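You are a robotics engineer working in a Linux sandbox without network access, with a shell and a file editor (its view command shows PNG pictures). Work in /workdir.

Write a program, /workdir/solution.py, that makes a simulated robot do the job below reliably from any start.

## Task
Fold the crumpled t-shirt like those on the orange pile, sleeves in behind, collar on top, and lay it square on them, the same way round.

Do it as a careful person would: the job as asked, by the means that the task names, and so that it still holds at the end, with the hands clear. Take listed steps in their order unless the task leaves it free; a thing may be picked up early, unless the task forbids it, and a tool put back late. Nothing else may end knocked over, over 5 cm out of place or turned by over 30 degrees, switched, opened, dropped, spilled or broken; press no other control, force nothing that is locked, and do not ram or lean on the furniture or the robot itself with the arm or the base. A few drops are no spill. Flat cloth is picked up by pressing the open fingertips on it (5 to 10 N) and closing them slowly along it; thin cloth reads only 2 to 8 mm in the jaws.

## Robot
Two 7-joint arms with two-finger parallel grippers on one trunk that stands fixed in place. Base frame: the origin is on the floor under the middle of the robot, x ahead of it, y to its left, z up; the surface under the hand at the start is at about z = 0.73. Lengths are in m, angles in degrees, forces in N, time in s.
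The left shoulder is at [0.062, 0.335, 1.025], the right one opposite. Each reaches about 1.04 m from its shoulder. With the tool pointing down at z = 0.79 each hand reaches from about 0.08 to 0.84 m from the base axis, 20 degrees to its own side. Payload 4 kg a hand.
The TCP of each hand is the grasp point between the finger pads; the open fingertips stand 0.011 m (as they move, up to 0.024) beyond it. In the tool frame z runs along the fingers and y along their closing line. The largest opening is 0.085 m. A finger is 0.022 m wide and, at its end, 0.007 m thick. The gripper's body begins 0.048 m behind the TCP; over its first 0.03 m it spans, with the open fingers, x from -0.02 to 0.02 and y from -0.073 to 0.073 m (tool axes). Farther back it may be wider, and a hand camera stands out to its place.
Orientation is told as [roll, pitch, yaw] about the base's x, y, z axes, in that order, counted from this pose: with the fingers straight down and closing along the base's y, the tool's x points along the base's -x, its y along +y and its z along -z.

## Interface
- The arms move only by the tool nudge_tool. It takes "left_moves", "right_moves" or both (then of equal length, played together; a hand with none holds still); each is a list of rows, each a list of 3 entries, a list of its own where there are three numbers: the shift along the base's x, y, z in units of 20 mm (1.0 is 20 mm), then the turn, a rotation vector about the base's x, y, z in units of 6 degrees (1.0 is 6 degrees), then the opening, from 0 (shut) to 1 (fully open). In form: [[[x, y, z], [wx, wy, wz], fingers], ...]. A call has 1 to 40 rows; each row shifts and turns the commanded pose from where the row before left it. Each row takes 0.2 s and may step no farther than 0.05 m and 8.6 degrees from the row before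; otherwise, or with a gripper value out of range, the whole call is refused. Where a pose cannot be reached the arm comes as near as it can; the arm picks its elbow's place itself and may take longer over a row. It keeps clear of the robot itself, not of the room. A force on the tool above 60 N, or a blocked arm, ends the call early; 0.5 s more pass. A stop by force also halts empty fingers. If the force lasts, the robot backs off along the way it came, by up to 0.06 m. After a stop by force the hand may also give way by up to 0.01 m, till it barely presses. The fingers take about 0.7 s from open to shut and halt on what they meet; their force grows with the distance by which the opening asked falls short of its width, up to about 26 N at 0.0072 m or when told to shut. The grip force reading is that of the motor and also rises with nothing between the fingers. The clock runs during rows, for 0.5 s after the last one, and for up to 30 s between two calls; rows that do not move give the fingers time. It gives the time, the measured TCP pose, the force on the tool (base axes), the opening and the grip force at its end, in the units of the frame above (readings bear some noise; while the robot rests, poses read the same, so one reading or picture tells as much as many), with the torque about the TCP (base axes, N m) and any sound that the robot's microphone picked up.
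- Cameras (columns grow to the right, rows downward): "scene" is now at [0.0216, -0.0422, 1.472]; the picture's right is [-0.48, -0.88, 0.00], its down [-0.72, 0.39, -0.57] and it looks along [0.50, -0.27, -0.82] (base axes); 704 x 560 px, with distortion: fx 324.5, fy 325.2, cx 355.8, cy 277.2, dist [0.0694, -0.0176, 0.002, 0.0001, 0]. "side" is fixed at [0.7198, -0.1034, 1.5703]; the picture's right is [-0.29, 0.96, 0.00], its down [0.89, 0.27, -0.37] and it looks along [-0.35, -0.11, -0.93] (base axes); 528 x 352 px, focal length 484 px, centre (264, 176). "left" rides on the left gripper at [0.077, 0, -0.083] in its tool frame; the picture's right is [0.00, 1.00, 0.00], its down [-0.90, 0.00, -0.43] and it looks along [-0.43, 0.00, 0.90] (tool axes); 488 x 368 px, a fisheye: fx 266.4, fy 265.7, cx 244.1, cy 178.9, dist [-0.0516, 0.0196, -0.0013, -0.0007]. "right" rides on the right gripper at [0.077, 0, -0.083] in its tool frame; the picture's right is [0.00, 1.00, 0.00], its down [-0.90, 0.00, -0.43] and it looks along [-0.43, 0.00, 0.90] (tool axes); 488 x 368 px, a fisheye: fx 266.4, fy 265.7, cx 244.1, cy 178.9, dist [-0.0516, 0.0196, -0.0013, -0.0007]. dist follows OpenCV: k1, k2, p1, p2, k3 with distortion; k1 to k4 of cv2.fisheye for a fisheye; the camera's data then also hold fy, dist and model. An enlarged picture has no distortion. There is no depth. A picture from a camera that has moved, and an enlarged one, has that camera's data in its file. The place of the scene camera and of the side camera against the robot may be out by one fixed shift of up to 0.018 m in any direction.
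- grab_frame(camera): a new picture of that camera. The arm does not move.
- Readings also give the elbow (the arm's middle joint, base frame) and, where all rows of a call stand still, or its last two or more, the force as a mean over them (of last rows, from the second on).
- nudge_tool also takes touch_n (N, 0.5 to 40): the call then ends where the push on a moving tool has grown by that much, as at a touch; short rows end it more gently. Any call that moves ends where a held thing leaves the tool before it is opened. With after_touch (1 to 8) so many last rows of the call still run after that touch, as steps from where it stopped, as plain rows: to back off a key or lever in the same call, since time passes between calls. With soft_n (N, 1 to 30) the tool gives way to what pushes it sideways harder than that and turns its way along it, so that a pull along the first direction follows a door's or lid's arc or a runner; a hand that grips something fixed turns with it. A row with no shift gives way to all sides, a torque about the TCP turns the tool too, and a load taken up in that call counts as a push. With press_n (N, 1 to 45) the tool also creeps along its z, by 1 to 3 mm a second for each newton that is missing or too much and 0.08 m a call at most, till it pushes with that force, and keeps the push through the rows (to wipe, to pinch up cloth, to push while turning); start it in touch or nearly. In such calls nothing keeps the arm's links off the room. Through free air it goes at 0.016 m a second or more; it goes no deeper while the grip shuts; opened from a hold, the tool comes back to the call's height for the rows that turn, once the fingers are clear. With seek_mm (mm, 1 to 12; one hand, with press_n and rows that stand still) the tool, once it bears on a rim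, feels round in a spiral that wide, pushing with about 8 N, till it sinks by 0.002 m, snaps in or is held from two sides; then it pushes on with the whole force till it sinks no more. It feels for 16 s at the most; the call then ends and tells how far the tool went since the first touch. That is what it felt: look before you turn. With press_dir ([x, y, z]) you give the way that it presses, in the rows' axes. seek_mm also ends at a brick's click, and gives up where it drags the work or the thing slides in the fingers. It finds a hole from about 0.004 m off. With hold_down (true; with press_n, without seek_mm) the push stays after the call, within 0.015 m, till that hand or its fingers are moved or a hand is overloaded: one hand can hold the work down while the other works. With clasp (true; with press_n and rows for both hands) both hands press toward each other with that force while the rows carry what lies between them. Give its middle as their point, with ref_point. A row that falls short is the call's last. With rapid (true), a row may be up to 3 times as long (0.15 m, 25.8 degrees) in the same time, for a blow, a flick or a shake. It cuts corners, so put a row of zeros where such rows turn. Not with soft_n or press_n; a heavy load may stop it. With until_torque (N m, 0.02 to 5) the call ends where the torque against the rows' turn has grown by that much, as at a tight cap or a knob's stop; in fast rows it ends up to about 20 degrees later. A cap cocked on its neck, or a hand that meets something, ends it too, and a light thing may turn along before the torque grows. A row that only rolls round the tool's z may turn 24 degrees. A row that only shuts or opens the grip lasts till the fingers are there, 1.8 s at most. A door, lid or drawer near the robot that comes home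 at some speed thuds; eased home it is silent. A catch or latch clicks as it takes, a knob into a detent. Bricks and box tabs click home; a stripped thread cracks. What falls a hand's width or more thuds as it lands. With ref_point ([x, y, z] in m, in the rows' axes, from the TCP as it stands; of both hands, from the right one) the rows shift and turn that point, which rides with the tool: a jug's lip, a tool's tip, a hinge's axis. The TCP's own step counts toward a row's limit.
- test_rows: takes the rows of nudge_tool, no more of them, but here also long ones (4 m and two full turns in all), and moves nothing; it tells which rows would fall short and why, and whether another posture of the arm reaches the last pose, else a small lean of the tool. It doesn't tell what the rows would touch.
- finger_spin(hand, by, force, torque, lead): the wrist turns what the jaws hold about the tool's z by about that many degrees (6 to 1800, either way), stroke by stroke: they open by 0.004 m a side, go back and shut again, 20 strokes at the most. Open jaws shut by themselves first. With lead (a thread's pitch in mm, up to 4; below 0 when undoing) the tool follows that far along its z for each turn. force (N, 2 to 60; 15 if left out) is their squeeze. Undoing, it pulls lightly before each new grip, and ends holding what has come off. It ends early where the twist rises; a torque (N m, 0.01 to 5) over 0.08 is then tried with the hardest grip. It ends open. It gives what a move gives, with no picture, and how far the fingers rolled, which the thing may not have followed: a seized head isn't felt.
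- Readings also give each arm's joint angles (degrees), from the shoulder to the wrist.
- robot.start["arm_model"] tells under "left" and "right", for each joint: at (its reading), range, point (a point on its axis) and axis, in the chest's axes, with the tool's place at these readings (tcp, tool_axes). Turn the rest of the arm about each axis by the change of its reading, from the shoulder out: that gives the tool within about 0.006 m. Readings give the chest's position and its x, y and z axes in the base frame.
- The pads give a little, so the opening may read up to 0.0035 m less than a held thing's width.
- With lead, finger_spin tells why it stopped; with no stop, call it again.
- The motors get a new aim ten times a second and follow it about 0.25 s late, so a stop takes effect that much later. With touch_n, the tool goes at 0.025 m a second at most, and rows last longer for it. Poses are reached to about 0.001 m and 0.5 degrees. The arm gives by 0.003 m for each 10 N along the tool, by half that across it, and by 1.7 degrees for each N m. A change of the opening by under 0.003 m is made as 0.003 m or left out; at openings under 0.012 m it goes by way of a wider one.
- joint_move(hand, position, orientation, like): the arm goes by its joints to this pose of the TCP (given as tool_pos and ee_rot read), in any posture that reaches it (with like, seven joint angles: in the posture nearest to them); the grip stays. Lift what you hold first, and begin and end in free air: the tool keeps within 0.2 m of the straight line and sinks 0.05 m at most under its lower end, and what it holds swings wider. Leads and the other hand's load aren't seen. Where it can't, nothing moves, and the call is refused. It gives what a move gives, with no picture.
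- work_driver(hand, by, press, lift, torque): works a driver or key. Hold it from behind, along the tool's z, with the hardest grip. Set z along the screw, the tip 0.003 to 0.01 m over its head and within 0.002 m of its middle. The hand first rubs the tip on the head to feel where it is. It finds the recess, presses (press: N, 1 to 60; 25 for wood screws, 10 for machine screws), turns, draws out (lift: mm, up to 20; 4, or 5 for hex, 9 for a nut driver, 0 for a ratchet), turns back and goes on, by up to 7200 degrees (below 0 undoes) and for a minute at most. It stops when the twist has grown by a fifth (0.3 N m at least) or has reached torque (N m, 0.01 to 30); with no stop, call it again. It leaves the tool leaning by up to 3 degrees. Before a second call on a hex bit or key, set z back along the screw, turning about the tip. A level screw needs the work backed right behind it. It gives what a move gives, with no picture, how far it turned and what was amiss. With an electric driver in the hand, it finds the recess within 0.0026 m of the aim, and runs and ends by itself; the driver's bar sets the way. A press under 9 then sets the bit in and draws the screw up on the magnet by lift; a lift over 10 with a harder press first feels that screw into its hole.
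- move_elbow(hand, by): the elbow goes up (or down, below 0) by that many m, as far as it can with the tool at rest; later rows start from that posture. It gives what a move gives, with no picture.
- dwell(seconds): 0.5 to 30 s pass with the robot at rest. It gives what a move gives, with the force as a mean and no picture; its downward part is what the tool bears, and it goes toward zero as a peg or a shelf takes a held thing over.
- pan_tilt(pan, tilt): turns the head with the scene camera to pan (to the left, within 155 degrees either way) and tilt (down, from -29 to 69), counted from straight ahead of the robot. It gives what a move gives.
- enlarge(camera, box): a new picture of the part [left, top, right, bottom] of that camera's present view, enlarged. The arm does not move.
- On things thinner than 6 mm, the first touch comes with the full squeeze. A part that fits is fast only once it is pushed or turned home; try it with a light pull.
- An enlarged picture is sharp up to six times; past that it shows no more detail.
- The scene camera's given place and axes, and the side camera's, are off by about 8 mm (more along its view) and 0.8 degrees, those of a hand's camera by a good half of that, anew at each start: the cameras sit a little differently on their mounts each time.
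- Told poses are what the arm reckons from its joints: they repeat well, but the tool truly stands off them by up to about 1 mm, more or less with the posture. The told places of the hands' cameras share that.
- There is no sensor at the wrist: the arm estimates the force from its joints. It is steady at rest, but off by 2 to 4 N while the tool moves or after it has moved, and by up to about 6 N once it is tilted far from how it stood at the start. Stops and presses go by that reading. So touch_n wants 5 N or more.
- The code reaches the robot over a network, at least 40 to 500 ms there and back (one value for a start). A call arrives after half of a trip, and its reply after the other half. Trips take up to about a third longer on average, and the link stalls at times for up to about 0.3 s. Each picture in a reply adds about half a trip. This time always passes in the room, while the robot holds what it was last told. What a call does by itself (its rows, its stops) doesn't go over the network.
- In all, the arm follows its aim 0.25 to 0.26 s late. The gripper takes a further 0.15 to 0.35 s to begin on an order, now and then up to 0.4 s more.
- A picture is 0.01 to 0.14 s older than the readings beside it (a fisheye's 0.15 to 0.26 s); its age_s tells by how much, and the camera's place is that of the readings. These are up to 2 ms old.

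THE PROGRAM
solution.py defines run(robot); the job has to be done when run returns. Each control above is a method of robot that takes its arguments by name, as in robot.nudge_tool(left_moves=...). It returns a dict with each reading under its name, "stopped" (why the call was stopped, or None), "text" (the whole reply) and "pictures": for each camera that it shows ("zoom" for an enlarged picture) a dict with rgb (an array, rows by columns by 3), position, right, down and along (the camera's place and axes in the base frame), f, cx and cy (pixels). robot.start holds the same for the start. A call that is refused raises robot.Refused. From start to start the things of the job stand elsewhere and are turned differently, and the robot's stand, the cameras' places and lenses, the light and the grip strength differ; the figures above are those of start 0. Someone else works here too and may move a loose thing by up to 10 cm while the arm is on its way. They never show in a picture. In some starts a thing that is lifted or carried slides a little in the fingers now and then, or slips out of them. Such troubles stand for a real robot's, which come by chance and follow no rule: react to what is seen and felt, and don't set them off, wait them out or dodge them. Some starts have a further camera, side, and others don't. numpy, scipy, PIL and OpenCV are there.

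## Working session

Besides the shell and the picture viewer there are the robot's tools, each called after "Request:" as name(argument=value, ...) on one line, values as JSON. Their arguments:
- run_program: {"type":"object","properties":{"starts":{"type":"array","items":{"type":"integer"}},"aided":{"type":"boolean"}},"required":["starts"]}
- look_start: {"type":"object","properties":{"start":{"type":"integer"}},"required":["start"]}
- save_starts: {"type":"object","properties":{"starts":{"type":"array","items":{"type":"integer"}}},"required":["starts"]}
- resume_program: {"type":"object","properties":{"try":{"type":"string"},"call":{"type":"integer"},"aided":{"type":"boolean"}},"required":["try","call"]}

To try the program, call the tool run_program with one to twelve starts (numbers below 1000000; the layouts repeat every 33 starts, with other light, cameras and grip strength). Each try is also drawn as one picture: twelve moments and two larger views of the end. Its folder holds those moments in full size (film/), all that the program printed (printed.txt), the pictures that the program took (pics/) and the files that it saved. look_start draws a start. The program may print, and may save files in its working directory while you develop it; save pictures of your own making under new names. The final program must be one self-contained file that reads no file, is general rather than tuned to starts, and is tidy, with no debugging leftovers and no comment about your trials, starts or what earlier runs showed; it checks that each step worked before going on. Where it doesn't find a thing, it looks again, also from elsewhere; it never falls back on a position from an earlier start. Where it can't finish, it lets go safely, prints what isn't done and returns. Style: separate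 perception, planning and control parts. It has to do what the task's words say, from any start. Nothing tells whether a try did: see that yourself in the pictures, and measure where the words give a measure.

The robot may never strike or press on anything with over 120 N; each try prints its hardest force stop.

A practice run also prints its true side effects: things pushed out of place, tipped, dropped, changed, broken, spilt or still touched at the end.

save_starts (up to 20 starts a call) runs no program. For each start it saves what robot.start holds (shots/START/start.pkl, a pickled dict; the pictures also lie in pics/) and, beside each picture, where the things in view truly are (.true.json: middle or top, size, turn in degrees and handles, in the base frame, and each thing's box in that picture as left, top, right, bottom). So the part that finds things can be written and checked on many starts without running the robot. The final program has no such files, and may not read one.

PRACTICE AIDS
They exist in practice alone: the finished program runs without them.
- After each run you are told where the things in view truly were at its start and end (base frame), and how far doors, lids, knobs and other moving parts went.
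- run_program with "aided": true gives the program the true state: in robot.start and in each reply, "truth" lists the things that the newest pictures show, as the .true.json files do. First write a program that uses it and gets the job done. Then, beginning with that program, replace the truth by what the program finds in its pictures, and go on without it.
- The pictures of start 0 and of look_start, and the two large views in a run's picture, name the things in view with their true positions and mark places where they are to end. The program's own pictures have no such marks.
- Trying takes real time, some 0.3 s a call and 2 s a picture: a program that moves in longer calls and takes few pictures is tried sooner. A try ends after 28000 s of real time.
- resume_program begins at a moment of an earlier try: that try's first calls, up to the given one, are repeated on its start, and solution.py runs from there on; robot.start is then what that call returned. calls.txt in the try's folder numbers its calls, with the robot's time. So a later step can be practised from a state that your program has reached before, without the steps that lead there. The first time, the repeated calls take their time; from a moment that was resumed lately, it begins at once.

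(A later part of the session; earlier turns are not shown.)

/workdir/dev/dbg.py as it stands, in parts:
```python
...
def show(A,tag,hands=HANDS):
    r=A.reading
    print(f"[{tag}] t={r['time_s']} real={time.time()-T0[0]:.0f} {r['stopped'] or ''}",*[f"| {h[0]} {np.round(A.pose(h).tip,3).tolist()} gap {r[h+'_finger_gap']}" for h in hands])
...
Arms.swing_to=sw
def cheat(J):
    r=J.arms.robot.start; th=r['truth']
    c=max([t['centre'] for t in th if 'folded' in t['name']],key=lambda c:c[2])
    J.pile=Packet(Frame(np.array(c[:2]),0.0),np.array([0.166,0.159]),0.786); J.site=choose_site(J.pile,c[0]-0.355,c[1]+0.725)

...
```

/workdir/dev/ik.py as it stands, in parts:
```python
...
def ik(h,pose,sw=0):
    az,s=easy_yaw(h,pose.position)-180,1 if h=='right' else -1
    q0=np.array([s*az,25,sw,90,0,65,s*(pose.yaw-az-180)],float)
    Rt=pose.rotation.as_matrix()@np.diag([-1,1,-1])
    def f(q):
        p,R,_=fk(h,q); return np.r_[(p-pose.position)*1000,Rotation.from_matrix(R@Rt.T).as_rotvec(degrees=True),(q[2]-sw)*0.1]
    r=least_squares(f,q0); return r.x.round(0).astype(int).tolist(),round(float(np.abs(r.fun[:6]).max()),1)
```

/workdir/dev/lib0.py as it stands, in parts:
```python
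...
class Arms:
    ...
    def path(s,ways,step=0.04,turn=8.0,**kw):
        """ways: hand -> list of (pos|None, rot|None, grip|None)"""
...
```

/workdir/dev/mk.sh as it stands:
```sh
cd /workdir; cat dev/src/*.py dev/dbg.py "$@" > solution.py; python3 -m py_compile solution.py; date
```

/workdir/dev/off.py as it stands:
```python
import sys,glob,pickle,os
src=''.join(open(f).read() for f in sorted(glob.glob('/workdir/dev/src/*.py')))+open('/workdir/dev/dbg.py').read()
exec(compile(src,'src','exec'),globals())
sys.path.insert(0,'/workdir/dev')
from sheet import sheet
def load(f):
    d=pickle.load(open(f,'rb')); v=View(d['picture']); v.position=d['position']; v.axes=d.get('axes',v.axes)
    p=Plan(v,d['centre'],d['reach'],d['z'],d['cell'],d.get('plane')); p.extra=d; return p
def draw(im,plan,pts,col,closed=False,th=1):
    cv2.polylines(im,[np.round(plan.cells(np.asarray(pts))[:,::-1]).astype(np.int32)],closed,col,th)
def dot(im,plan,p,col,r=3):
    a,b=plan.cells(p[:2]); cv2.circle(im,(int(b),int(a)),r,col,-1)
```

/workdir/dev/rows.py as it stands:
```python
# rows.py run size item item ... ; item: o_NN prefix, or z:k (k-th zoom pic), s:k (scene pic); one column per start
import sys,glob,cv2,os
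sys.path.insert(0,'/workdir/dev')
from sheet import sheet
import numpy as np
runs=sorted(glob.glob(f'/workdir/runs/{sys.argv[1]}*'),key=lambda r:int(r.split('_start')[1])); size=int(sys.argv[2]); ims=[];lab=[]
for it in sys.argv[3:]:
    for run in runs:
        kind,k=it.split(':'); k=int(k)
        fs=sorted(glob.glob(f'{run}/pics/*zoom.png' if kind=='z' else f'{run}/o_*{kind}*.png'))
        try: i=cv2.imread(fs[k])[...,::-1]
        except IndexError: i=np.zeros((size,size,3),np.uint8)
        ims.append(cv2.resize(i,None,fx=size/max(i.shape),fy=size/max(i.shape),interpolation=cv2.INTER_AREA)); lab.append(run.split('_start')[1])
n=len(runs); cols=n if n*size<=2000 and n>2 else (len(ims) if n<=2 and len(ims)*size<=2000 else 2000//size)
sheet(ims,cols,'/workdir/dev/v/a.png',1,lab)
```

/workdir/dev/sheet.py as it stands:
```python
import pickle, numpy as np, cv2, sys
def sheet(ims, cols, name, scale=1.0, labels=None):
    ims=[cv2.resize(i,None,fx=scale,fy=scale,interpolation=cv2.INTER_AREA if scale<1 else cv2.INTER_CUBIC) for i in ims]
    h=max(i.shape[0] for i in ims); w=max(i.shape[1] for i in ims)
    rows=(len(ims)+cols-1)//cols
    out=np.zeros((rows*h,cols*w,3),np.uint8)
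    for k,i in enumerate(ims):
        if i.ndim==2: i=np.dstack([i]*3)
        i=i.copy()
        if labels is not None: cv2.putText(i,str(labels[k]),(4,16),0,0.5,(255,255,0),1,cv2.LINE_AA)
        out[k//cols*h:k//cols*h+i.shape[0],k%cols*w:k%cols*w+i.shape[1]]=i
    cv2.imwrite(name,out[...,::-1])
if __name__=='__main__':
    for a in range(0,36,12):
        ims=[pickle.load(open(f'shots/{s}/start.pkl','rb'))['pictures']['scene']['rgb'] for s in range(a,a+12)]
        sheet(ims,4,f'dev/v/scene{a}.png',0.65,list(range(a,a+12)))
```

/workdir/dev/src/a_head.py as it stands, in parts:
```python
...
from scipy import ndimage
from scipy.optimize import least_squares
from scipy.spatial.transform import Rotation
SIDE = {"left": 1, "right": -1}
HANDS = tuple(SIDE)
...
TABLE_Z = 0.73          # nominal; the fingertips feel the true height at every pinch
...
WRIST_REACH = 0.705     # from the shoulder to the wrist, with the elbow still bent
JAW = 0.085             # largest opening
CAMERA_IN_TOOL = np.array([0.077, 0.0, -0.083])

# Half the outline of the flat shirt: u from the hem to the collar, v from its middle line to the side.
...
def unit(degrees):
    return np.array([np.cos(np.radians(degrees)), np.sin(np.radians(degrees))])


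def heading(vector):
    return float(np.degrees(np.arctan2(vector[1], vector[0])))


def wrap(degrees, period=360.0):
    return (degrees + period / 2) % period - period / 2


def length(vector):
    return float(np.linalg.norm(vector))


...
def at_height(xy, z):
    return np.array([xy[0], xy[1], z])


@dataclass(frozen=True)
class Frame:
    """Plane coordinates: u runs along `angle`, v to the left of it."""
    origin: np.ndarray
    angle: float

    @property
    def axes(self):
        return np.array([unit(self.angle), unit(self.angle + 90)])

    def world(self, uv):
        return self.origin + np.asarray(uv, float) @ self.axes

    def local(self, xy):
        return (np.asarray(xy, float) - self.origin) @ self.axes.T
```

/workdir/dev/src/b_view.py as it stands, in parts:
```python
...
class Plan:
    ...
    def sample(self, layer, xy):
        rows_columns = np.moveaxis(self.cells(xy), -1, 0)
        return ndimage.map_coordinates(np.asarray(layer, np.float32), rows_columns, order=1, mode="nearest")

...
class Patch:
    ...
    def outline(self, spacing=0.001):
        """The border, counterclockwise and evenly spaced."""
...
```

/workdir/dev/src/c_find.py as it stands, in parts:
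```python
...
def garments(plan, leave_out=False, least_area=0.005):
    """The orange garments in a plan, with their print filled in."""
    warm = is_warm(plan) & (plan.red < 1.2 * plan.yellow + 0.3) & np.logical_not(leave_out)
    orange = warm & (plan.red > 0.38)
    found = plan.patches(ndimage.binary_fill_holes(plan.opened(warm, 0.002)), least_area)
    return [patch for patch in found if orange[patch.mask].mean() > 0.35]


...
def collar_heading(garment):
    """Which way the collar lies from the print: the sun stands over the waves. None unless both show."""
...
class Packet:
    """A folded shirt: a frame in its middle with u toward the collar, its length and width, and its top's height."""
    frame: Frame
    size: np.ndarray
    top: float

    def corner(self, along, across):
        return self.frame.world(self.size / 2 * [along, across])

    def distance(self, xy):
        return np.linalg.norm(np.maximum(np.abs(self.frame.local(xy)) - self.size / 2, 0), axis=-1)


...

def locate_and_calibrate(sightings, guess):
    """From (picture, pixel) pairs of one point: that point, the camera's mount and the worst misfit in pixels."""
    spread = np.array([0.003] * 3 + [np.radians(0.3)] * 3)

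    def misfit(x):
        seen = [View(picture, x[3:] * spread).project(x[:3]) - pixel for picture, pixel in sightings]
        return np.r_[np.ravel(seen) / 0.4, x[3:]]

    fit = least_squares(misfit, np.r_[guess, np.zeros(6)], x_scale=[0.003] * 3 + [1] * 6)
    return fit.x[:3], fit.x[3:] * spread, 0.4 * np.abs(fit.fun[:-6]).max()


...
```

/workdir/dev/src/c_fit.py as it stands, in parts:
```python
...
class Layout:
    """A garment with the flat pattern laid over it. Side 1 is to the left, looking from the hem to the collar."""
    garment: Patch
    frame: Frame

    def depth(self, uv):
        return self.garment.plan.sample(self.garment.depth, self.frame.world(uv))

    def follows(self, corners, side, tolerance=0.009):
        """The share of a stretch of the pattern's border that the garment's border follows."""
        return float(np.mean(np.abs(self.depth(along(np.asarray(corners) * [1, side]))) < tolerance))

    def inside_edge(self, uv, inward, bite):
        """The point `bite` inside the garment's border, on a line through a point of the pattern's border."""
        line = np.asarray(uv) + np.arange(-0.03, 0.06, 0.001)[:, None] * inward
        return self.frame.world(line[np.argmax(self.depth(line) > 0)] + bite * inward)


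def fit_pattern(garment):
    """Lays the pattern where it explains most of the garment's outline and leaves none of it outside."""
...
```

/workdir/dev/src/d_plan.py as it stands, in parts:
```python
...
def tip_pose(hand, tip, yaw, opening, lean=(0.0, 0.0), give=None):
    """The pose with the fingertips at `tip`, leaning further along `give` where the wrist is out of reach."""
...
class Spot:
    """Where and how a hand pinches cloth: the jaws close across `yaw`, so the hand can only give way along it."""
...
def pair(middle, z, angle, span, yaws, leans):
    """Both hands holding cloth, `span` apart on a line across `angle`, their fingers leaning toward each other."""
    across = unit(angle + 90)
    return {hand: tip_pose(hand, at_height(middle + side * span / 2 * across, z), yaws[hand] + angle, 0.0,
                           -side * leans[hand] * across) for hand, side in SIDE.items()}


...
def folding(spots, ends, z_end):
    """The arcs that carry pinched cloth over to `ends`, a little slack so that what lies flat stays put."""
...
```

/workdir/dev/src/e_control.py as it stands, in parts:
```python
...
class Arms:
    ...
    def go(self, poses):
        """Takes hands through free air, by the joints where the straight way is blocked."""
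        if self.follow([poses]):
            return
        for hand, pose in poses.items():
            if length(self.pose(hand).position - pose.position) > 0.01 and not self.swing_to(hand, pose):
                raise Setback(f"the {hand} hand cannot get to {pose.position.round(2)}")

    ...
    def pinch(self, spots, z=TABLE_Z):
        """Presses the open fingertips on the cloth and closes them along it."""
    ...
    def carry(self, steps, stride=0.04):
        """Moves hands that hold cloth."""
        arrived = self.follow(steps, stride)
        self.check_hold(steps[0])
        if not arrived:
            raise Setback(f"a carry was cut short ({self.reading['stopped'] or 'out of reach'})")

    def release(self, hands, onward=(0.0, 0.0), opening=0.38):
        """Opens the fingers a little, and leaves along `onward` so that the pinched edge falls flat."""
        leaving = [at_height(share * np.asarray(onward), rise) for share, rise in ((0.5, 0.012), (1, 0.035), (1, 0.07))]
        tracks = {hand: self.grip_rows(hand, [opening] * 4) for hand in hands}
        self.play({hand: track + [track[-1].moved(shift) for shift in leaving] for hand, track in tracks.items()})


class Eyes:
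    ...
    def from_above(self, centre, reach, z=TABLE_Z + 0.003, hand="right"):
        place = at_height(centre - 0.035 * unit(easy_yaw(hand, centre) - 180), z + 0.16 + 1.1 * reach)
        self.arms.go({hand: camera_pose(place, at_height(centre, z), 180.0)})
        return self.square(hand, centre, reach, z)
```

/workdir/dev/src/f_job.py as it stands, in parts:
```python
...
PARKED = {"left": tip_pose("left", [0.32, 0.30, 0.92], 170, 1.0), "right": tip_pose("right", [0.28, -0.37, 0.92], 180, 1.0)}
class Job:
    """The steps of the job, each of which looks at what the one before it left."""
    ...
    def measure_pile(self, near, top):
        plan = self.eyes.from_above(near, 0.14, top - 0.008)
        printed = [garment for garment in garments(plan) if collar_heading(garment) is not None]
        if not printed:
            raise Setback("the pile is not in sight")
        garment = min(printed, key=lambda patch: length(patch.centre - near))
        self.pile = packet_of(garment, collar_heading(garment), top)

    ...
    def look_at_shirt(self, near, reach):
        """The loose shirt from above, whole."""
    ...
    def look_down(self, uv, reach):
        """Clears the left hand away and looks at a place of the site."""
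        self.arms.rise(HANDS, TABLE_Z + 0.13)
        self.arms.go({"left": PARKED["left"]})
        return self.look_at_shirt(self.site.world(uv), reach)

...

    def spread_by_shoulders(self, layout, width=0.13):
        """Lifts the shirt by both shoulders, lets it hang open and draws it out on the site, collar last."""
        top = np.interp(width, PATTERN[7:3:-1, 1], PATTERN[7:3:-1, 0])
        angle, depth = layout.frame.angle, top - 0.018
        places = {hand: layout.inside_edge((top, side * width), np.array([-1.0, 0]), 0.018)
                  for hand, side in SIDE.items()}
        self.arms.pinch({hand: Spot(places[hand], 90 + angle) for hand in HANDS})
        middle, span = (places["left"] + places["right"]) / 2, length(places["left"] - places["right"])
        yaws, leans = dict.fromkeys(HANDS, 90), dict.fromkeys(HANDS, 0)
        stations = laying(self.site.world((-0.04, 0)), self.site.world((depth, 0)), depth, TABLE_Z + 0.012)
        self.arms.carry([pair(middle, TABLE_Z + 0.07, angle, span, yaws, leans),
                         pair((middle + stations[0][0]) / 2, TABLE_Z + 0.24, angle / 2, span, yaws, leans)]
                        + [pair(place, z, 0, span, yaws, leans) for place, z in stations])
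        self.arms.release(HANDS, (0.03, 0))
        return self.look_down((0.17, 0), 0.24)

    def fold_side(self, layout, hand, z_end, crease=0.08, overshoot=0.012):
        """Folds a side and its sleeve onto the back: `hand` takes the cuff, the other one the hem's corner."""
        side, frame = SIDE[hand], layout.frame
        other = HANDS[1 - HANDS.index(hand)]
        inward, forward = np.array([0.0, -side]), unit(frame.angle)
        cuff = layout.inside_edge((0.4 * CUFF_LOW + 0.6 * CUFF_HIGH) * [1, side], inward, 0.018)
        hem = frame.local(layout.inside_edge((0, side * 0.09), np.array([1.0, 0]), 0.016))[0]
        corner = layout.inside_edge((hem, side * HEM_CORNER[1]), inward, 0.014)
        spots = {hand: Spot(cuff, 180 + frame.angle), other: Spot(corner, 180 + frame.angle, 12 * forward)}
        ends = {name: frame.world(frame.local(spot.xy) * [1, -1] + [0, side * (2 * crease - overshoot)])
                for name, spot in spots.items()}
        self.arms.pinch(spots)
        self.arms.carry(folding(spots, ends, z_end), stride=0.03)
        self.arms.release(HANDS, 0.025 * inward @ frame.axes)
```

```bash
cd /workdir && python3 dev/rows.py 028 380 hang:2 z:1 sq:1 sq:2 sq:3; ls runs/028_start7 runs/028_start7/pics | head -80; cat runs/028_start*/printed.txt
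```

```text
runs/028_start7:
calls.txt
film
film.png
o_01sq.pkl
o_01sq.png
o_02hang.pkl
o_02hang.png
o_03hang.pkl
o_03hang.png
o_04hang.pkl
o_04hang.png
o_05sq.pkl
o_05sq.png
o_06sq.pkl
o_06sq.png
o_07sq.pkl
o_07sq.png
pics
printed.txt
solution.py

runs/028_start7/pics:
000_left.json
000_left.png
000_right.json
000_right.png
000_scene.json
000_scene.png
000_side.json
000_side.png
006_right.json
006_right.png
007_zoom.json
007_zoom.png
018_left.json
018_left.png
021_left.json
021_left.png
023_left.json
023_left.png
024_left.json
024_left.png
029_scene.json
029_scene.png
030_zoom.json
030_zoom.png
038_right.json
038_right.png
039_zoom.json
039_zoom.png
052_right.json
052_right.png
053_zoom.json
053_zoom.png
076_right.json
076_right.png
077_zoom.json
077_zoom.png
aim-cuff [-0.011 -0.016  0.019]
[grasp] t=56.0 real=239  | l [0.43, -0.121, 0.903] gap 0.0023
[0.24, 0.9] 0.125
aim-cuff [-0.016  0.003  0.02 ]
[grasp] t=64.7 real=357  | l [0.548, -0.266, 0.924] gap 0.0017
[0.49, 1.0] 0.125
aim-cuff [ 0.01  -0.035  0.022]
[grasp] t=55.7 real=236  | l [0.474, -0.06, 0.928] gap 0.0024
[1.0, 1.0] 0.14
[flat] t=104.6 real=484 
   swing left [0.58 0.2  0.83] True
   swing right [0.37 0.11 0.83] True
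[sides] t=149.0 real=683 
aim-cuff [ 0.002 -0.034  0.017]
[grasp] t=51.0 real=236  | l [0.448, -0.198, 0.915] gap 0.0026
[1.0, 1.0] 0.11
[flat] t=93.3 real=446 
   swing left [0.58 0.08 0.83] False
Traceback (most recent call last):
  File "solution.py", line 937, in run
    J.fold_side(L,'left',0.748); show(A,'sides',[])
    ~~~~~~~~~~~^^^^^^^^^^^^^^^^
  File "solution.py", line 867, in fold_side
    self.arms.pinch(spots)
    ~~~~~~~~~~~~~~~^^^^^^^
  File "solution.py", line 641, in pinch
    self.go({hand: spot.pose(hand, z + 0.075) for hand, spot in spots.items()})
    ~~~~~~~^^^^^^^^^^^^^^^^^^^^^^^^^^^^^^^^^^^^^^^^^^^^^^^^^^^^^^^^^^^^^^^^^^^^
  File "solution.py", line 625, in go
    raise Setback(f"the {hand} hand cannot get to {pose.position.round(2)}")
<run_path>.Setback: the left hand cannot get to [0.58 0.08 0.83]
```

View /workdir/dev/v/a.png

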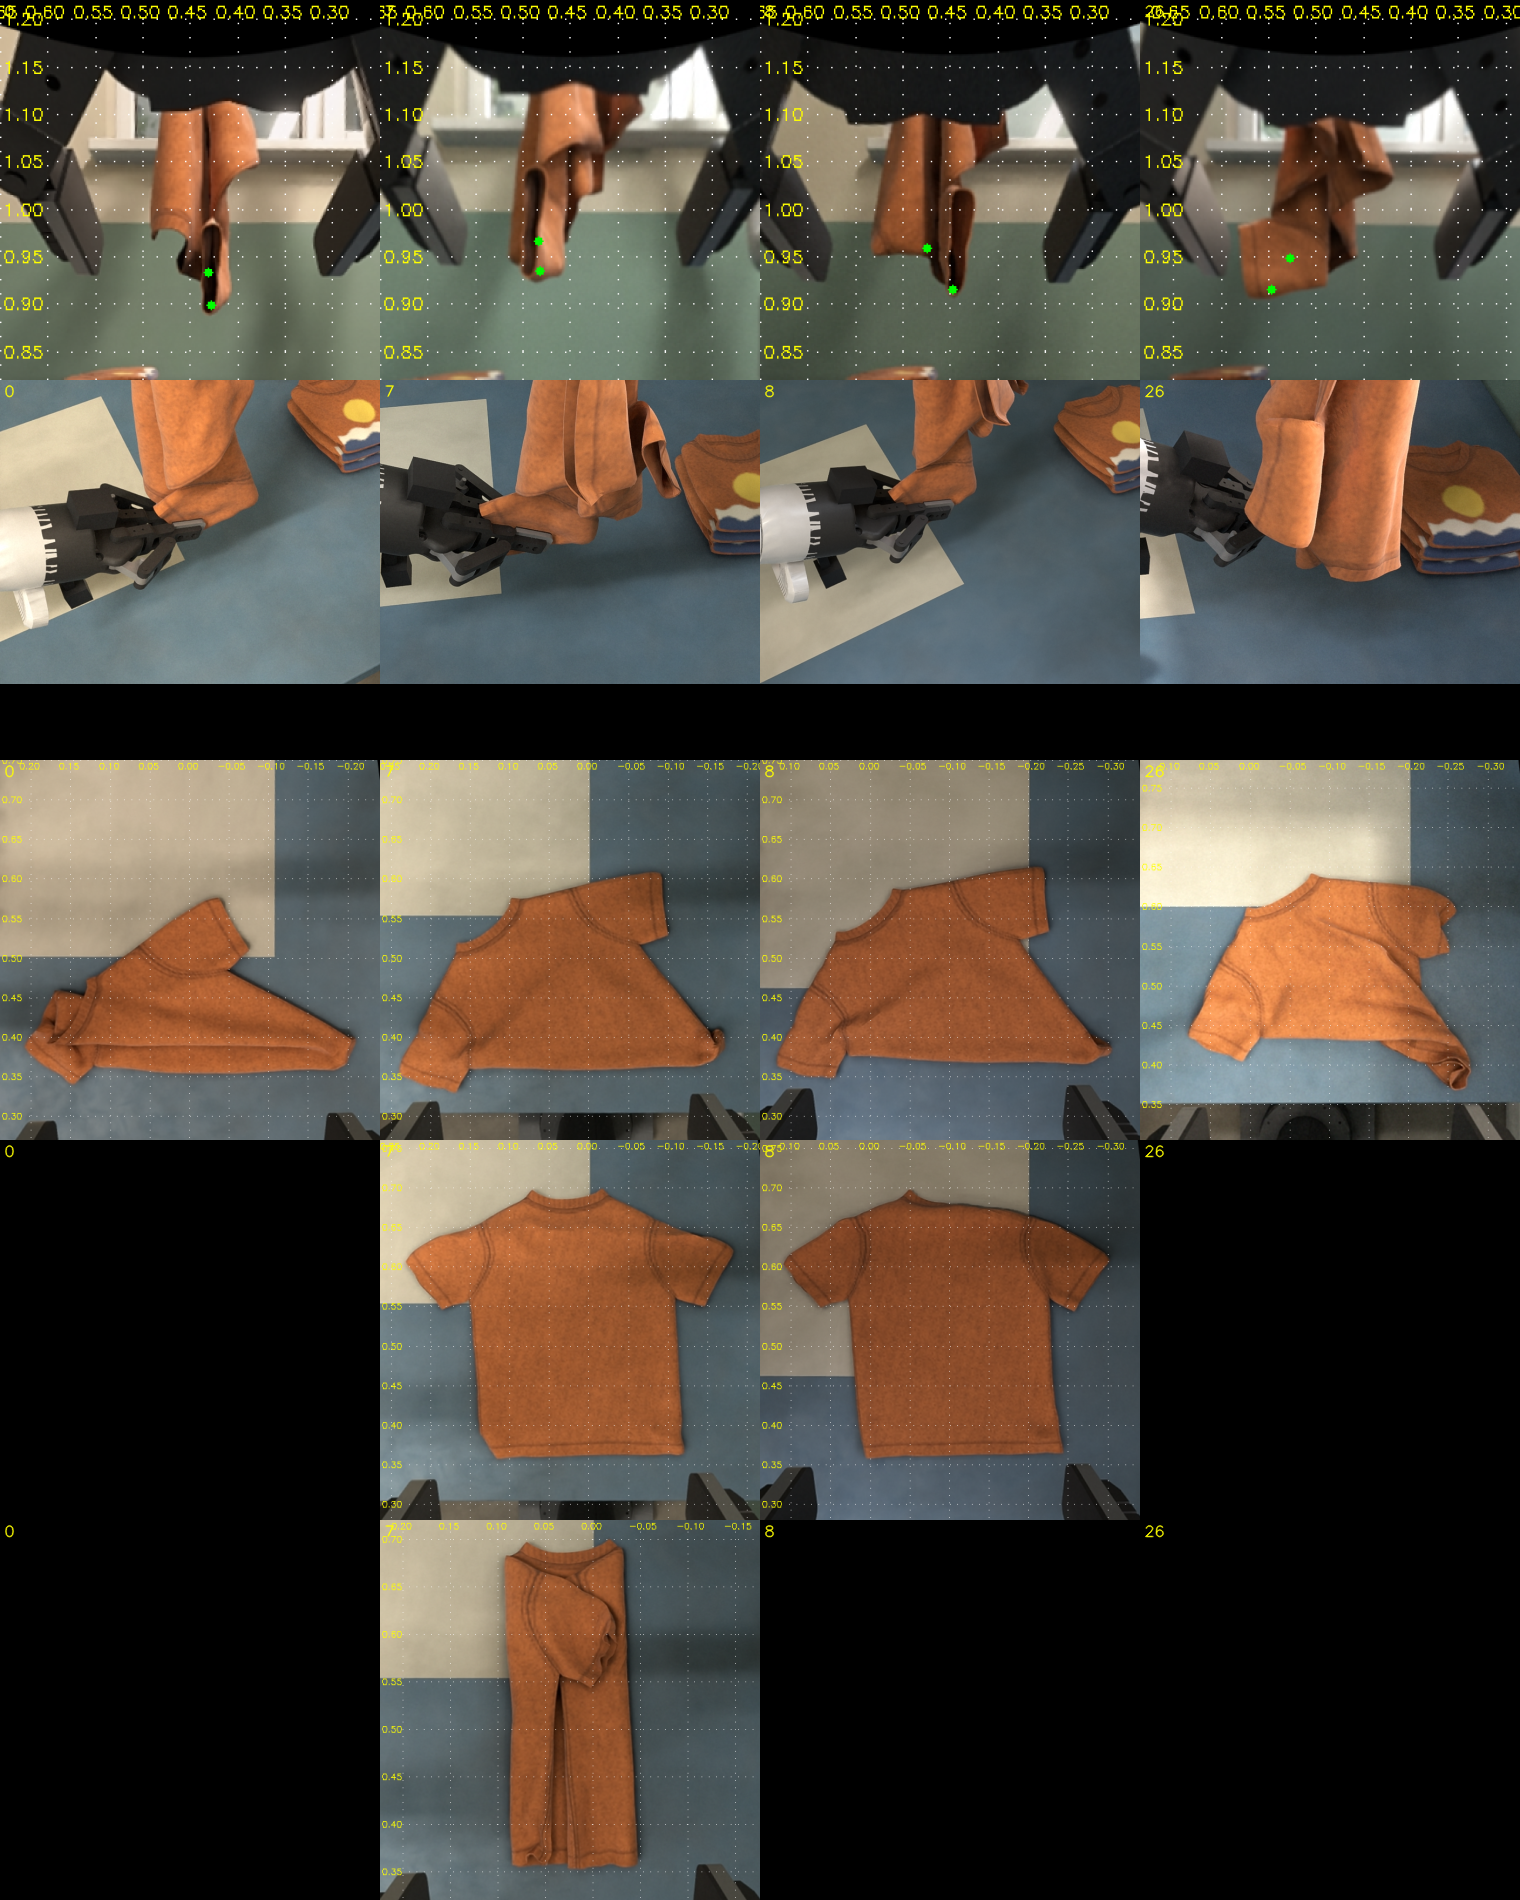

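```bash
cd /workdir && sed -n '36,80p' runs/028_start7/calls.txt | cut -c1-150; echo; sed -n '50,70p' runs/028_start8/calls.txt | cut -c1-200; cat dev/ik.py; nproc
```

```text
36 101.3 s nudge_tool
37 104.6 s nudge_tool
38 105.1 s grab_frame
39 105.7 s enlarge
40 110.4 s nudge_tool
41 112.8 s nudge_tool
42 117.8 s nudge_tool
43 121.3 s nudge_tool
44 125.0 s nudge_tool
45 126.2 s nudge_tool
46 127.7 s nudge_tool
47 133.2 s joint_move
48 135.6 s joint_move
49 137.5 s nudge_tool
50 141.6 s nudge_tool
51 146.1 s nudge_tool
52 149.0 s nudge_tool
53 150.3 s nudge_tool
54 153.4 s nudge_tool
55 155.6 s nudge_tool
56 156.1 s grab_frame
57 156.7 s enlarge

exec(open('/workdir/dev/off.py').read())
M=pickle.load(open('/workdir/shots/0/start.pkl','rb'))['arm_model']
CH=np.array([0,0,1.0247])
def fk(h,q):
    m=M[h]; R=np.eye(3); t=np.zeros(3); pts=[]
    for k,a in enumerate(q):
        j={n:m[n][k] for n in ('point','axis','at')}
        p=np.array(j['point']); pts.append(R@p+t+CH)
        r=Rotation.from_rotvec(np.array(j['axis'])*np.radians(a-j['at'])).as_matrix()
        t=R@(p-r@p)+t; R=R@r
    return R@np.array(m['tcp'])+t+CH,R@np.array(m['tool_axes']).T,pts
def ik(h,pose,sw=0):
    az,s=easy_yaw(h,pose.position)-180,1 if h=='right' else -1
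    q0=np.array([s*az,25,sw,90,0,65,s*(pose.yaw-az-180)],float)
    Rt=pose.rotation.as_matrix()@np.diag([-1,1,-1])
    def f(q):
        p,R,_=fk(h,q); return np.r_[(p-pose.position)*1000,Rotation.from_matrix(R@Rt.T).as_rotvec(degrees=True),(q[2]-sw)*0.1]
    r=least_squares(f,q0); return r.x.round(0).astype(int).tolist(),round(float(np.abs(r.fun[:6]).max()),1)
2
```

```bash
cd /workdir && ls runs/022_start0 runs/022_start0/pics; python3 - <<'E'
import pickle,json,glob
for s in (0,7):
    t=json.load(open(glob.glob(f'shots/{s}/pics/*scene.true.json')[0]))
    print(json.dumps(t)[:2500]); print()
E
```

```text
runs/022_start0:
calls.txt
film
film.png
o_01a.pkl
o_01a.png
o_02z.pkl
o_02z.png
o_03a.pkl
o_03a.png
o_04z.pkl
o_04z.png
pics
printed.txt
solution.py

runs/022_start0/pics:
166_zoom.json
166_zoom.png
172_side.json
172_side.png
173_zoom.json
173_zoom.png
179_right.json
179_right.png
180_right.json
180_right.png
181_zoom.json
181_zoom.png
182_scene.json
182_scene.png
183_zoom.json
183_zoom.png
188_side.json
188_side.png
190_zoom.json
190_zoom.png
191_scene.json
191_scene.png
193_side.json
193_side.png
194_zoom.json
194_zoom.png
195_scene.json
195_scene.png
197_side.json
197_side.png
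198_zoom.json
198_zoom.png
199_scene.json
199_scene.png
201_side.json
201_side.png
202_zoom.json
202_zoom.png
203_scene.json
203_scene.png
206_right.json
206_right.png
207_right.json
207_right.png
208_zoom.json
208_zoom.png
209_scene.json
209_scene.png
210_zoom.json
210_zoom.png
{"time_s": 0.0, "things": [{"name": "crumpled t-shirt", "centre": [0.604, -0.153, 0.75], "corners": [[0.652, -0.257, 0.732], [0.685, -0.088, 0.738], [0.558, -0.097, 0.765], [0.553, -0.264, 0.752]], "top_z": 0.791, "own_corners": [[0.652, -0.257, 0.732], [0.564, -0.174, 0.731], [0.611, -0.087, 0.731], [0.682, -0.17, 0.737]], "lies_open": 0.27, "neck": [0.62, -0.197, 0.742], "box": [261, 238, 338, 283]}, {"name": "folded orange t-shirt", "centre": [0.61, -0.436, 0.78], "size": [0.163, 0.178, 0.02], "yaw": -90.0, "tilt": 0, "foot_top_z": [0.77, 0.79], "box": [347, 193, 415, 242]}, {"name": "folded orange t-shirt", "centre": [0.615, -0.432, 0.76], "size": [0.163, 0.178, 0.02], "yaw": -89.0, "tilt": 0, "foot_top_z": [0.748, 0.772], "box": [346, 213, 412, 247]}, {"name": "red peg", "centre": [0.52, 0.287, 0.774], "size": [0.016, 0.016, 0.08], "yaw": -90.0, "tilt": 0, "foot_top_z": [0.734, 0.814], "box": [98, 347, 126, 366]}, {"name": "red peg", "centre": [0.56, 0.287, 0.774], "size": [0.016, 0.016, 0.08], "yaw": -90.0, "tilt": 0, "foot_top_z": [0.734, 0.814], "box": [96, 331, 123, 350]}, {"name": "folded orange t-shirt", "centre": [0.608, -0.44, 0.74], "size": [0.163, 0.178, 0.02], "yaw": -91.0, "tilt": 0, "foot_top_z": [0.728, 0.752], "box": [350, 223, 414, 252]}, {"name": "red peg", "centre": [0.6, 0.287, 0.774], "size": [0.016, 0.016, 0.08], "yaw": -90.0, "tilt": 0, "foot_top_z": [0.734, 0.814], "box": [95, 317, 121, 336]}, {"name": "red peg", "centre": [0.64, 0.287, 0.774], "size": [0.016, 0.016, 0.08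], "yaw": -90.0, "tilt": 0, "foot_top_z": [0.734, 0.814], "box": [93, 302, 119, 322]}, {"name": "red peg", "centre": [0.68, 0.287, 0.774], "size": [0.016, 0.016, 0.08], "yaw": -90.0, "tilt": 0, "foot_top_z": [0.734, 0.814], "box": [92, 289, 117, 310]}, {"name": "red peg", "centre": [0.72, 0.287, 0.774], "size": [0.016, 0.016, 0.08], "yaw": -90.0, "tilt": 0, "foot_top_z": [0.734, 0.814], "box": [90, 277, 114, 297]}]}

{"time_s": 0.0, "things": [{"name": "crumpled t-shirt", "centre": [0.587, -0.076, 0.75], "corners": [[0.683, -0.138, 0.732], [0.622, 0.022, 0.738], [0.519, -0.052, 0.765], [0.601, -0.197, 0.752]], "top_z": 0.791, "own_corners": [[0.683, -0.138, 0.732], [0.563, -0.114, 0.731], [0.559, -0.015, 0.731], [0.662, -0.049, 0.737]], "lies_open": 0.27, "neck": [0.624, -0.104, 0.742], "box": [318, 266, 383, 307]}, {"name": "folded orange t-shirt", "centre": [0.66, -0.336, 0.78], "size": [0.163, 0.178, 0.02], "yaw": -90.0, "tilt": 0, "foot_top_z": [0.77, 0.79], "box": [394, 239, 447, 277]}, {"name": "folded orange t-shirt", "centre": [0.665, -0.332, 0.76], "size": [0.163, 0.178, 0.02], "yaw": -89.0, "tilt": 0, "foot_top_z": [0.748, 0.772], "box": [391, 249, 443, 281]}, {"name": "folded orange t-shirt", "centre": [0.658, -0.34, 0.74], "size": [0.163, 0.178, 0.02], "yaw": -91.0, "tilt": 0, "foot_top_z": [0.728, 0.752], "box": [395, 264, 443, 286]}, {"name": "red peg", "centre": [0.57, 0.387, 0.774], "size": [0.016, 0.016, 0.08], "yaw": -90.0, "tilt": 0, "foot_top_z": [0.734, 0.814], "box": [185, 293, 202, 310]}, {"name": "red peg", "centre": [0.61, 0.387, 0.774], "size": [0.016, 0.016, 0.08], "yaw": -90.0, "tilt": 0, "foot_top_z": [0.734, 0.814], "box": [189, 282, 204, 299]}, {"name": "red peg", "centre": [0.65, 0.387, 0.774], "size": [0.016, 0.016, 0.08], "yaw": -90.0, "tilt":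 0, "foot_top_z": [0.734, 0.814], "box": [192, 273, 207, 289]}, {"name": "red peg", "centre": [0.69, 0.387, 0.774], "size": [0.016, 0.016, 0.08], "yaw": -90.0, "tilt": 0, "foot_top_z": [0.734, 0.814], "box": [195, 262, 210, 279]}]}
```

```bash
cd /workdir && python3 - <<'E'
import sys,cv2; sys.path.insert(0,'dev')
from sheet import sheet
R='runs/022_start0/'
fs=[R+'pics/166_zoom.png',R+'o_02z.png',R+'pics/190_zoom.png',R+'pics/194_zoom.png',R+'pics/198_zoom.png',R+'pics/202_zoom.png',R+'o_04z.png',R+'pics/210_zoom.png']
ims=[cv2.imread(f)[...,::-1] for f in fs]
ims=[cv2.resize(i,None,fx=420/max(i.shape),fy=420/max(i.shape),interpolation=cv2.INTER_AREA) for i in ims]
sheet(ims,4,'dev/v/a.png',1)
E
```

```text
(no output)
```

View /workdir/dev/v/a.png

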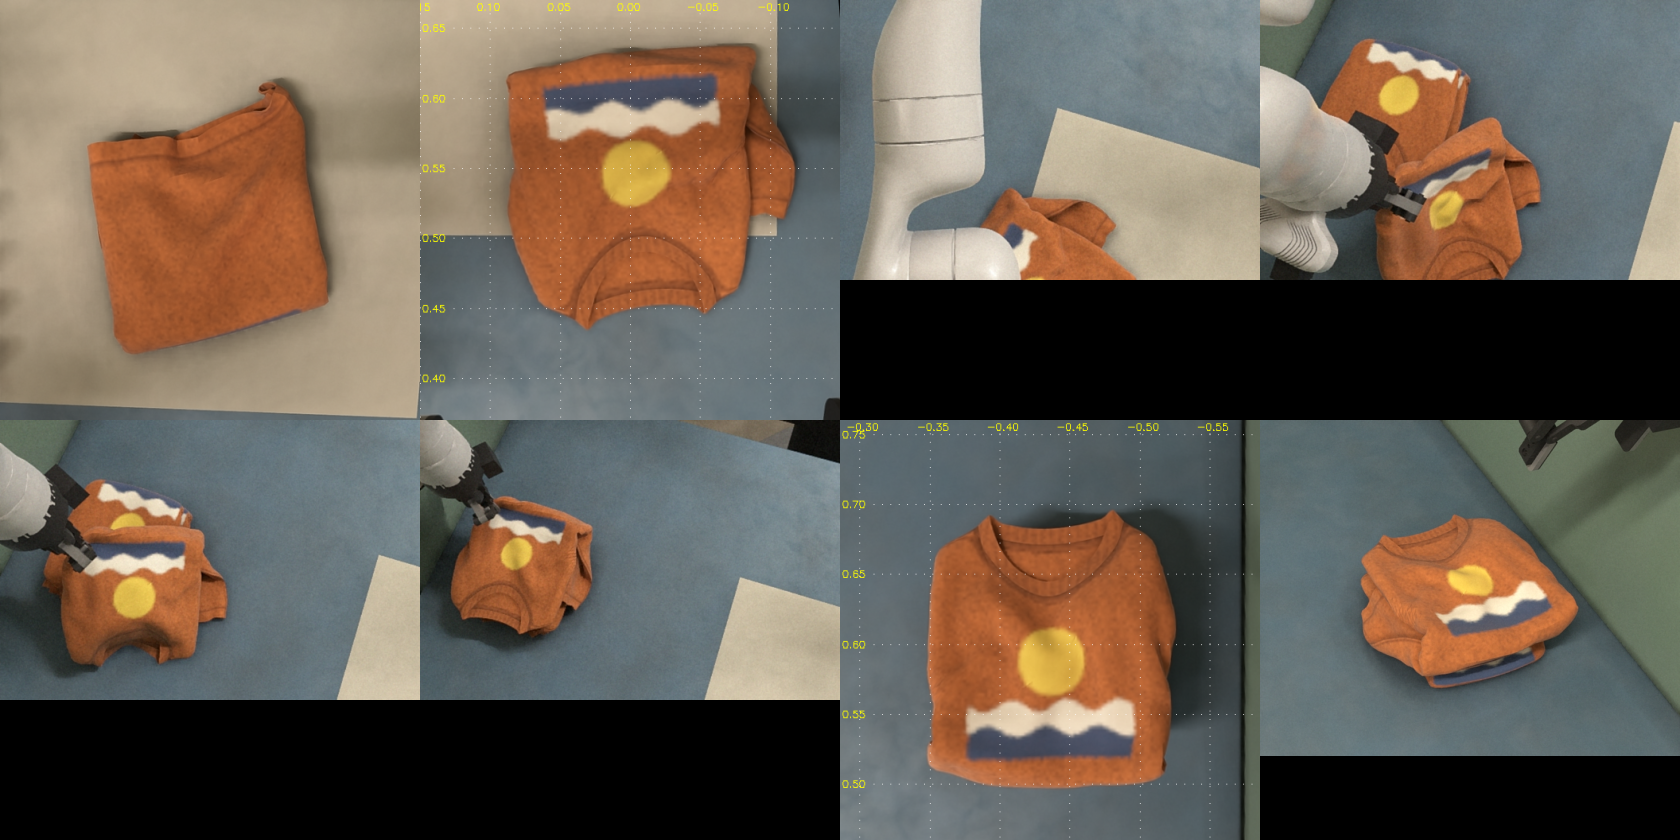

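```bash
cd /workdir && cat > /tmp/t.py <<'E'
exec(open('/workdir/dev/ik.py').read())
for sy in (-0.103,0.025,0.10):
  for x,z in ((0.365,0.735),(0.52,0.82),(0.70,0.75),(0.37,0.93)):
    for a in (0,):
        for name,yaws,leans in (('out',{'left':270,'right':90},{'left':15,'right':15}),('same',{'left':90,'right':90},{'left':25,'right':5})):
            p=pair(np.array([x,sy]),z,a,0.115,yaws,leans)
            print(sy,x,name,*[ik(h,p[h]) for h in HANDS],p['left'].lean.round(0))
E
python3 /tmp/t.py
```

```text
-0.103 0.365 out ([43, 42, 0, 112, -35, 19, -101], 0.0) ([15, 36, 0, 131, -61, 17, -46], 0.0) [ -0. -15.]
-0.103 0.365 same ([37, 42, 0, 119, -82, 20, 132], 0.0) ([24, 35, 0, 128, -17, 16, -98], 0.0) [ -0. -25.]
-0.103 0.52 out ([32, 44, 0, 83, -18, 47, -111], 0.0) ([10, 36, 0, 99, -22, 44, -85], 0.0) [ -0. -15.]
-0.103 0.52 same ([27, 43, 0, 90, -35, 41, 89], 0.0) ([17, 36, 0, 96, -7, 46, -102], 0.0) [ -0. -25.]
-0.103 0.7 out ([24, 72, 0, 34, -15, 69, -110], 0.0) ([7, 62, 0, 57, -17, 60, -89], 0.0) [ -0. -15.]
-0.103 0.7 same ([20, 69, 0, 44, -27, 61, 82], 0.0) ([12, 62, 0, 54, -5, 63, -100], 0.0) [ -0. -25.]
-0.103 0.37 out ([43, 22, 0, 100, -15, 49, -124], 0.0) ([15, 9, 0, 117, -19, 51, -93], 0.0) [ -0. -15.]
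-0.103 0.37 same ([37, 19, 0, 108, -31, 41, 74], 0.0) ([24, 11, 0, 113, -6, 54, -111], 0.0) [ -0. -25.]
0.025 0.365 out ([28, 37, 0, 126, -55, 16, -64], 0.0) ([35, 39, 0, 121, -48, 17, -79], 0.0) [ -0. -15.]
0.025 0.365 same ([19, 40, 0, 130, -88, 24, 157], 0.0) ([41, 39, 0, 114, -10, 23, -122], 0.0) [ -0. -25.]
0.025 0.52 out ([19, 38, 0, 95, -21, 44, -95], 0.0) ([25, 40, 0, 91, -20, 44, -101], 0.0) [ -0. -15.]
0.025 0.52 same ([13, 38, 0, 99, -37, 43, 105], 0.0) ([30, 42, 0, 85, -6, 51, -117], 0.0) [ -0. -25.]
0.025 0.7 out ([14, 64, 0, 52, -17, 61, -96], 0.0) ([18, 66, 0, 47, -16, 63, -101], 0.0) [ -0. -15.]
0.025 0.7 same ([9, 64, 0, 57, -29, 59, 96], 0.0) ([23, 69, 0, 38, -5, 71, -111], 0.0) [ -0. -25.]
0.025 0.37 out ([27, 13, 0, 113, -18, 49, -106], 0.0) ([34, 16, 0, 108, -17, 48, -114], 0.0) [ -0. -15.]
0.025 0.37 same ([19, 12, 0, 118, -34, 46, 94], 0.0) ([41, 19, 0, 101, -5, 56, -128], 0.0) [ -0. -25.]
0.1 0.365 out ([16, 36, 0, 131, -60, 17, -47], 0.0) ([43, 42, 0, 112, -35, 19, -100], 0.0) [ -0. -15.]
0.1 0.365 same ([6, 40, 0, 133, -81, 25, 163], 0.0) ([48, 43, 0, 104, -7, 29, -132], 0.0) [ -0. -25.]
0.1 0.52 out ([10, 36, 0, 99, -21, 44, -85], 0.0) ([32, 43, 0, 83, -18, 47, -110], 0.0) [ -0. -15.]
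0.1 0.52 same ([4, 37, 0, 102, -36, 45, 113], 0.0) ([37, 46, 0, 75, -5, 56, -124], 0.0) [ -0. -25.]
0.1 0.7 out ([8, 62, 0, 57, -17, 60, -89], 0.0) ([24, 71, 0, 35, -15, 68, -109], 0.0) [ -0. -15.]
0.1 0.7 same ([3, 63, 0, 59, -29, 60, 102], 0.0) ([28, 69, 0, 39, -5, 64, -116], 0.0) [ -0. -25.]
0.1 0.37 out ([15, 10, 0, 117, -19, 51, -94], 0.0) ([43, 21, 0, 100, -15, 49, -124], 0.0) [ -0. -15.]
0.1 0.37 same ([6, 10, 0, 121, -33, 51, 106], 0.0) ([48, 26, 0, 91, -4, 60, -136], 0.0) [ -0. -25.]
```

```bash
cd /workdir
python3 - <<'E'
import re
p='dev/src/c_find.py'; s=open(p).read()
old=s[s.index('@dataclass(frozen=True)\nclass Packet'):s.index('def locate_and_calibrate')]
new='''@dataclass(frozen=True)
class Packet:
    """A folded shirt: a frame in its middle with u toward the collar, its length and width, and its top's height.
    `bulge` is how far anything sticks out at its sides."""
    frame: Frame
    size: np.ndarray
    top: float
    bulge: float = 0.0

    def corner(self, along, across):
        return self.frame.world(self.size / 2 * [along, across])

    def distance(self, xy):
        return np.linalg.norm(np.maximum(np.abs(self.frame.local(xy)) - self.size / 2, 0), axis=-1)


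def borders(garment, frame, stations):
    """The v of the right and of the left border at each station along u."""
    across = np.arange(-0.25, 0.25, 0.001)
    inside = garment.plan.sample(garment.mask, frame.world(np.stack(np.meshgrid(stations, across), -1))) > 0.5
    return np.array([across[inside.argmax(0)], across[-1 - inside[::-1].argmax(0)]])


def packet_of(garment, rough_angle, top):
    """The box of a folded garment, along its line of symmetry."""
    ring, turns = garment.outline(), np.arange(10.0, 171.0, 10.0)
    sine = np.sin(np.radians(turns))

    def lopsidedness(angle):
        excess = np.max(ring @ unit(angle + turns), 0) - np.max(ring @ unit(angle - turns), 0)
        return np.sum(np.abs(excess - sine * (excess @ sine) / (sine @ sine)))

    frame = Frame(garment.centre, float(min(rough_angle + np.arange(-20, 20.1, 0.5), key=lopsidedness)))
    (near, right), (far, left) = frame.local(ring).min(0), frame.local(ring).max(0)
    sides = np.median(borders(garment, frame, np.linspace(near + 0.02, far - 0.035, 30)), axis=1)
    return Packet(Frame(frame.world([(near + far) / 2, sides.mean()]), frame.angle),
                  np.array([far - near, sides[1] - sides[0]]), top, max(sides[0] - right, left - sides[1]))


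'''
open(p,'w').write(s.replace(old,new))

p='dev/src/d_plan.py'; s=open(p).read()
s+='''

def towing(start, start_heading, end, end_heading, tail=0.15):
    """(place, heading) stations for a hand that tows cloth by a corner, so that it swings round to `end_heading`.
    The cloth follows like a trailer whose axle is `tail` behind the hand; that axle is given a smooth curve."""
    first, last = start - tail * unit(start_heading), end - tail * unit(end_heading)
    pull = length(last - first) / np.cos(np.radians(end_heading - start_heading) / 4) ** 2
    curve = CubicHermiteSpline([0, 1], [first, last], [pull * unit(start_heading), pull * unit(end_heading)])
    shares = np.linspace(0, 1, 30)
    headings = np.unwrap([heading(way) for way in curve(shares, 1)], period=360)
    return [(axle + tail * unit(way), way) for axle, way in zip(curve(shares), headings)]
'''
open(p,'w').write(s)
p='dev/src/a_head.py'; s=open(p).read()
s=s.replace("from scipy.optimize","from scipy.interpolate import CubicHermiteSpline\nfrom scipy.optimize")
s=s.replace("JAW = 0.085             # largest opening\n","JAW = 0.085             # largest opening\nGATHER = 0.018          # a pinch takes up this much cloth from either side\n")
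open(p,'w').write(s)

p='dev/src/f_job.py'; s=open(p).read()
s=s.replace("def spread_by_shoulders(self, layout, width=0.13):","def spread_by_shoulders(self, layout, width=0.14):")
s=s.replace("def fold_side(self, layout, hand, z_end, crease=0.08, overshoot=0.012):","def fold_side(self, layout, hand, z_end):")
s=s.replace("side * (2 * crease - overshoot)])","side * (self.pile.size[1] + GATHER)])")
s+='''        return self.look_down((0.17, 0), 0.23)

    def fold_hem(self, strip, reach=0.32):
        """Folds the lower half of the strip onto the back."""
        layout = Layout(strip.garment, Frame(strip.corner(-1, 0), strip.frame.angle))
        frame, spots, ends = layout.frame, {}, {}
        for hand, side in SIDE.items():
            v = side * max(strip.size[1] / 2 - 0.023, 0.055)
            place = layout.inside_edge((0, v), np.array([1.0, 0]), 0.014)
            spots[hand] = Spot(place, 180 + side * 90 + frame.angle, -side * 15 * frame.axes[1])
            ends[hand] = frame.world((reach, v))
        self.arms.pinch(spots)
        self.arms.carry(folding(spots, ends, TABLE_Z + 0.022), stride=0.03)
        self.arms.release(HANDS, 0.025 * frame.axes[0])
        return self.look_down((0.25, 0), 0.16)

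    def turn_over(self, packet):
        """Lifts the packet by its fold and lays it out face up beside the pile, the collar toward the robot."""
        layout = Layout(packet.garment, Frame(packet.corner(-1, 0), packet.frame.angle))
        frame, v = layout.frame, max(packet.size[1] / 2 - 0.02, 0.058)
        yaws, leans = {"left": 270, "right": 90}, dict.fromkeys(HANDS, 15)
        places = {hand: layout.inside_edge((0, side * v), np.array([1.0, 0]), 0.01) for hand, side in SIDE.items()}
        self.arms.pinch({hand: Spot(places[hand], yaws[hand] + frame.angle, -side * 15 * frame.axes[1], 0.5)
                         for hand, side in SIDE.items()})
        middle, landing = (places["left"] + places["right"]) / 2, self.pile.frame.origin + [-0.01, 0.43]
        lifting = [pair(middle + u * frame.axes[0], TABLE_Z + z, frame.angle, 2 * v, yaws, leans)
                   for u, z in ((0, 0.03), (0.01, 0.09), (0.02, 0.145), (0.01, 0.195))]
        lowering = [pair(landing + [u, 0], TABLE_Z + z, 0, 2 * v, yaws, leans) for u, z in
                    ((-0.18, 0.2), (-0.16, 0.165), (-0.1, 0.135), (-0.045, 0.08), (-0.015, 0.035), (0, 0.015))]
        self.arms.carry(lifting + lowering, stride=0.03)
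        self.arms.release(HANDS, (0.03, 0), 0.4)
        return self.look_down(self.site.local(landing - [0.08, 0]), 0.15)

    def stack(self, packet):
        """Tows the packet round by a corner of its fold and up onto the pile."""
        self.measure_pile(self.pile.frame.origin, self.pile.top)
        diagonal = np.array([-1.0, -1.0]) / np.sqrt(2)
        layout = Layout(packet.garment, packet.frame)
        place = layout.inside_edge(-packet.size / 2, -diagonal, 0.018)
        way = wrap(packet.frame.angle - 135)
        stations = towing(place, way, self.pile.frame.world(packet.frame.local(place)), self.pile.frame.angle - 133)
        self.arms.pinch({"right": Spot(place, way + 270, opening=0.45)})
        steps = []
        for xy, way in stations[1:]:
            z = np.interp(self.pile.distance(xy), [0, 0.1], [self.pile.top + 0.064, TABLE_Z + 0.018])
            z = min(z, self.pile.top + 0.029 + 0.4 * length(xy - stations[-1][0]))
            steps.append({"right": tip_pose("right", at_height(xy, z), way + 270, 0.0)})
        self.arms.carry(steps, stride=0.03)
        self.arms.release(["right"], opening=0.45)
'''
open(p,'w').write(s)

p='dev/src/c_find.py'; s=open(p).read()
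s=s.replace('''    frame: Frame
    size: np.ndarray
    top: float
    bulge: float = 0.0
''','''    garment: Patch
    frame: Frame
    size: np.ndarray
    top: float
    bulge: float = 0.0
''').replace("return Packet(Frame(frame.world([(near","return Packet(garment, Frame(frame.world([(near")
open(p,'w').write(s)
p='dev/dbg.py'; s=open(p).read()
s=s.replace("def cheat(J):\n    r=J.arms.robot.start; th=r['truth']\n    c=max([t['centre'] for t in th if 'folded' in t['name']],key=lambda c:c[2])\n","def cheat(J,c=None):\n    c=c or max([t['centre'] for t in J.arms.robot.start['truth'] if 'folded' in t['name']],key=lambda c:c[2])\n").replace("Packet(Frame(np.array(c","Packet(None,Frame(np.array(c")
s+='''def pk(tag,p):
    print(f'   {tag} at {p.frame.origin.round(3)} ang {p.frame.angle:.1f} size {p.size.round(3)} bulge {p.bulge:.3f}'); return p
'''
open(p,'w').write(s)
E
cat > dev/e4.py <<'E'
def run(robot):
    J=Job(robot); A,Y=J.arms,J.eyes; cheat(J,[0.66,-0.336,0.78]); S=J.site
    L=fit_pattern(J.look_at_shirt(S.world((0.17,0)),0.24))
    L=fit_pattern(J.fold_side(L,'right',0.742)); show(A,'r',[])
    g=J.fold_side(L,'left',0.748); show(A,'l',[])
    g=J.fold_hem(pk('strip',packet_of(g,L.frame.angle,0.74))); show(A,'hem',[]); side(A,[*g.centre,0.75])
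    g=J.turn_over(pk('down',packet_of(g,L.frame.angle,0.75))); show(A,'flip',[]); side(A,[*g.centre,0.75])
    J.stack(pk('up',packet_of(g,collar_heading(g),0.75))); show(A,'stack',[]); pk('pile',J.pile)
    p=Y.from_above(J.pile.frame.origin,0.14,0.80); g=max(garments(p),key=lambda g:g.area); pk('end',packet_of(g,collar_heading(g),0.81))
    A.go(PARKED); robot.pan_tilt(pan=-25,tilt=48); side(A,[*g.centre,0.8])
E
sh dev/mk.sh dev/e4.py
```

```text
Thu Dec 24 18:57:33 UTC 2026
```

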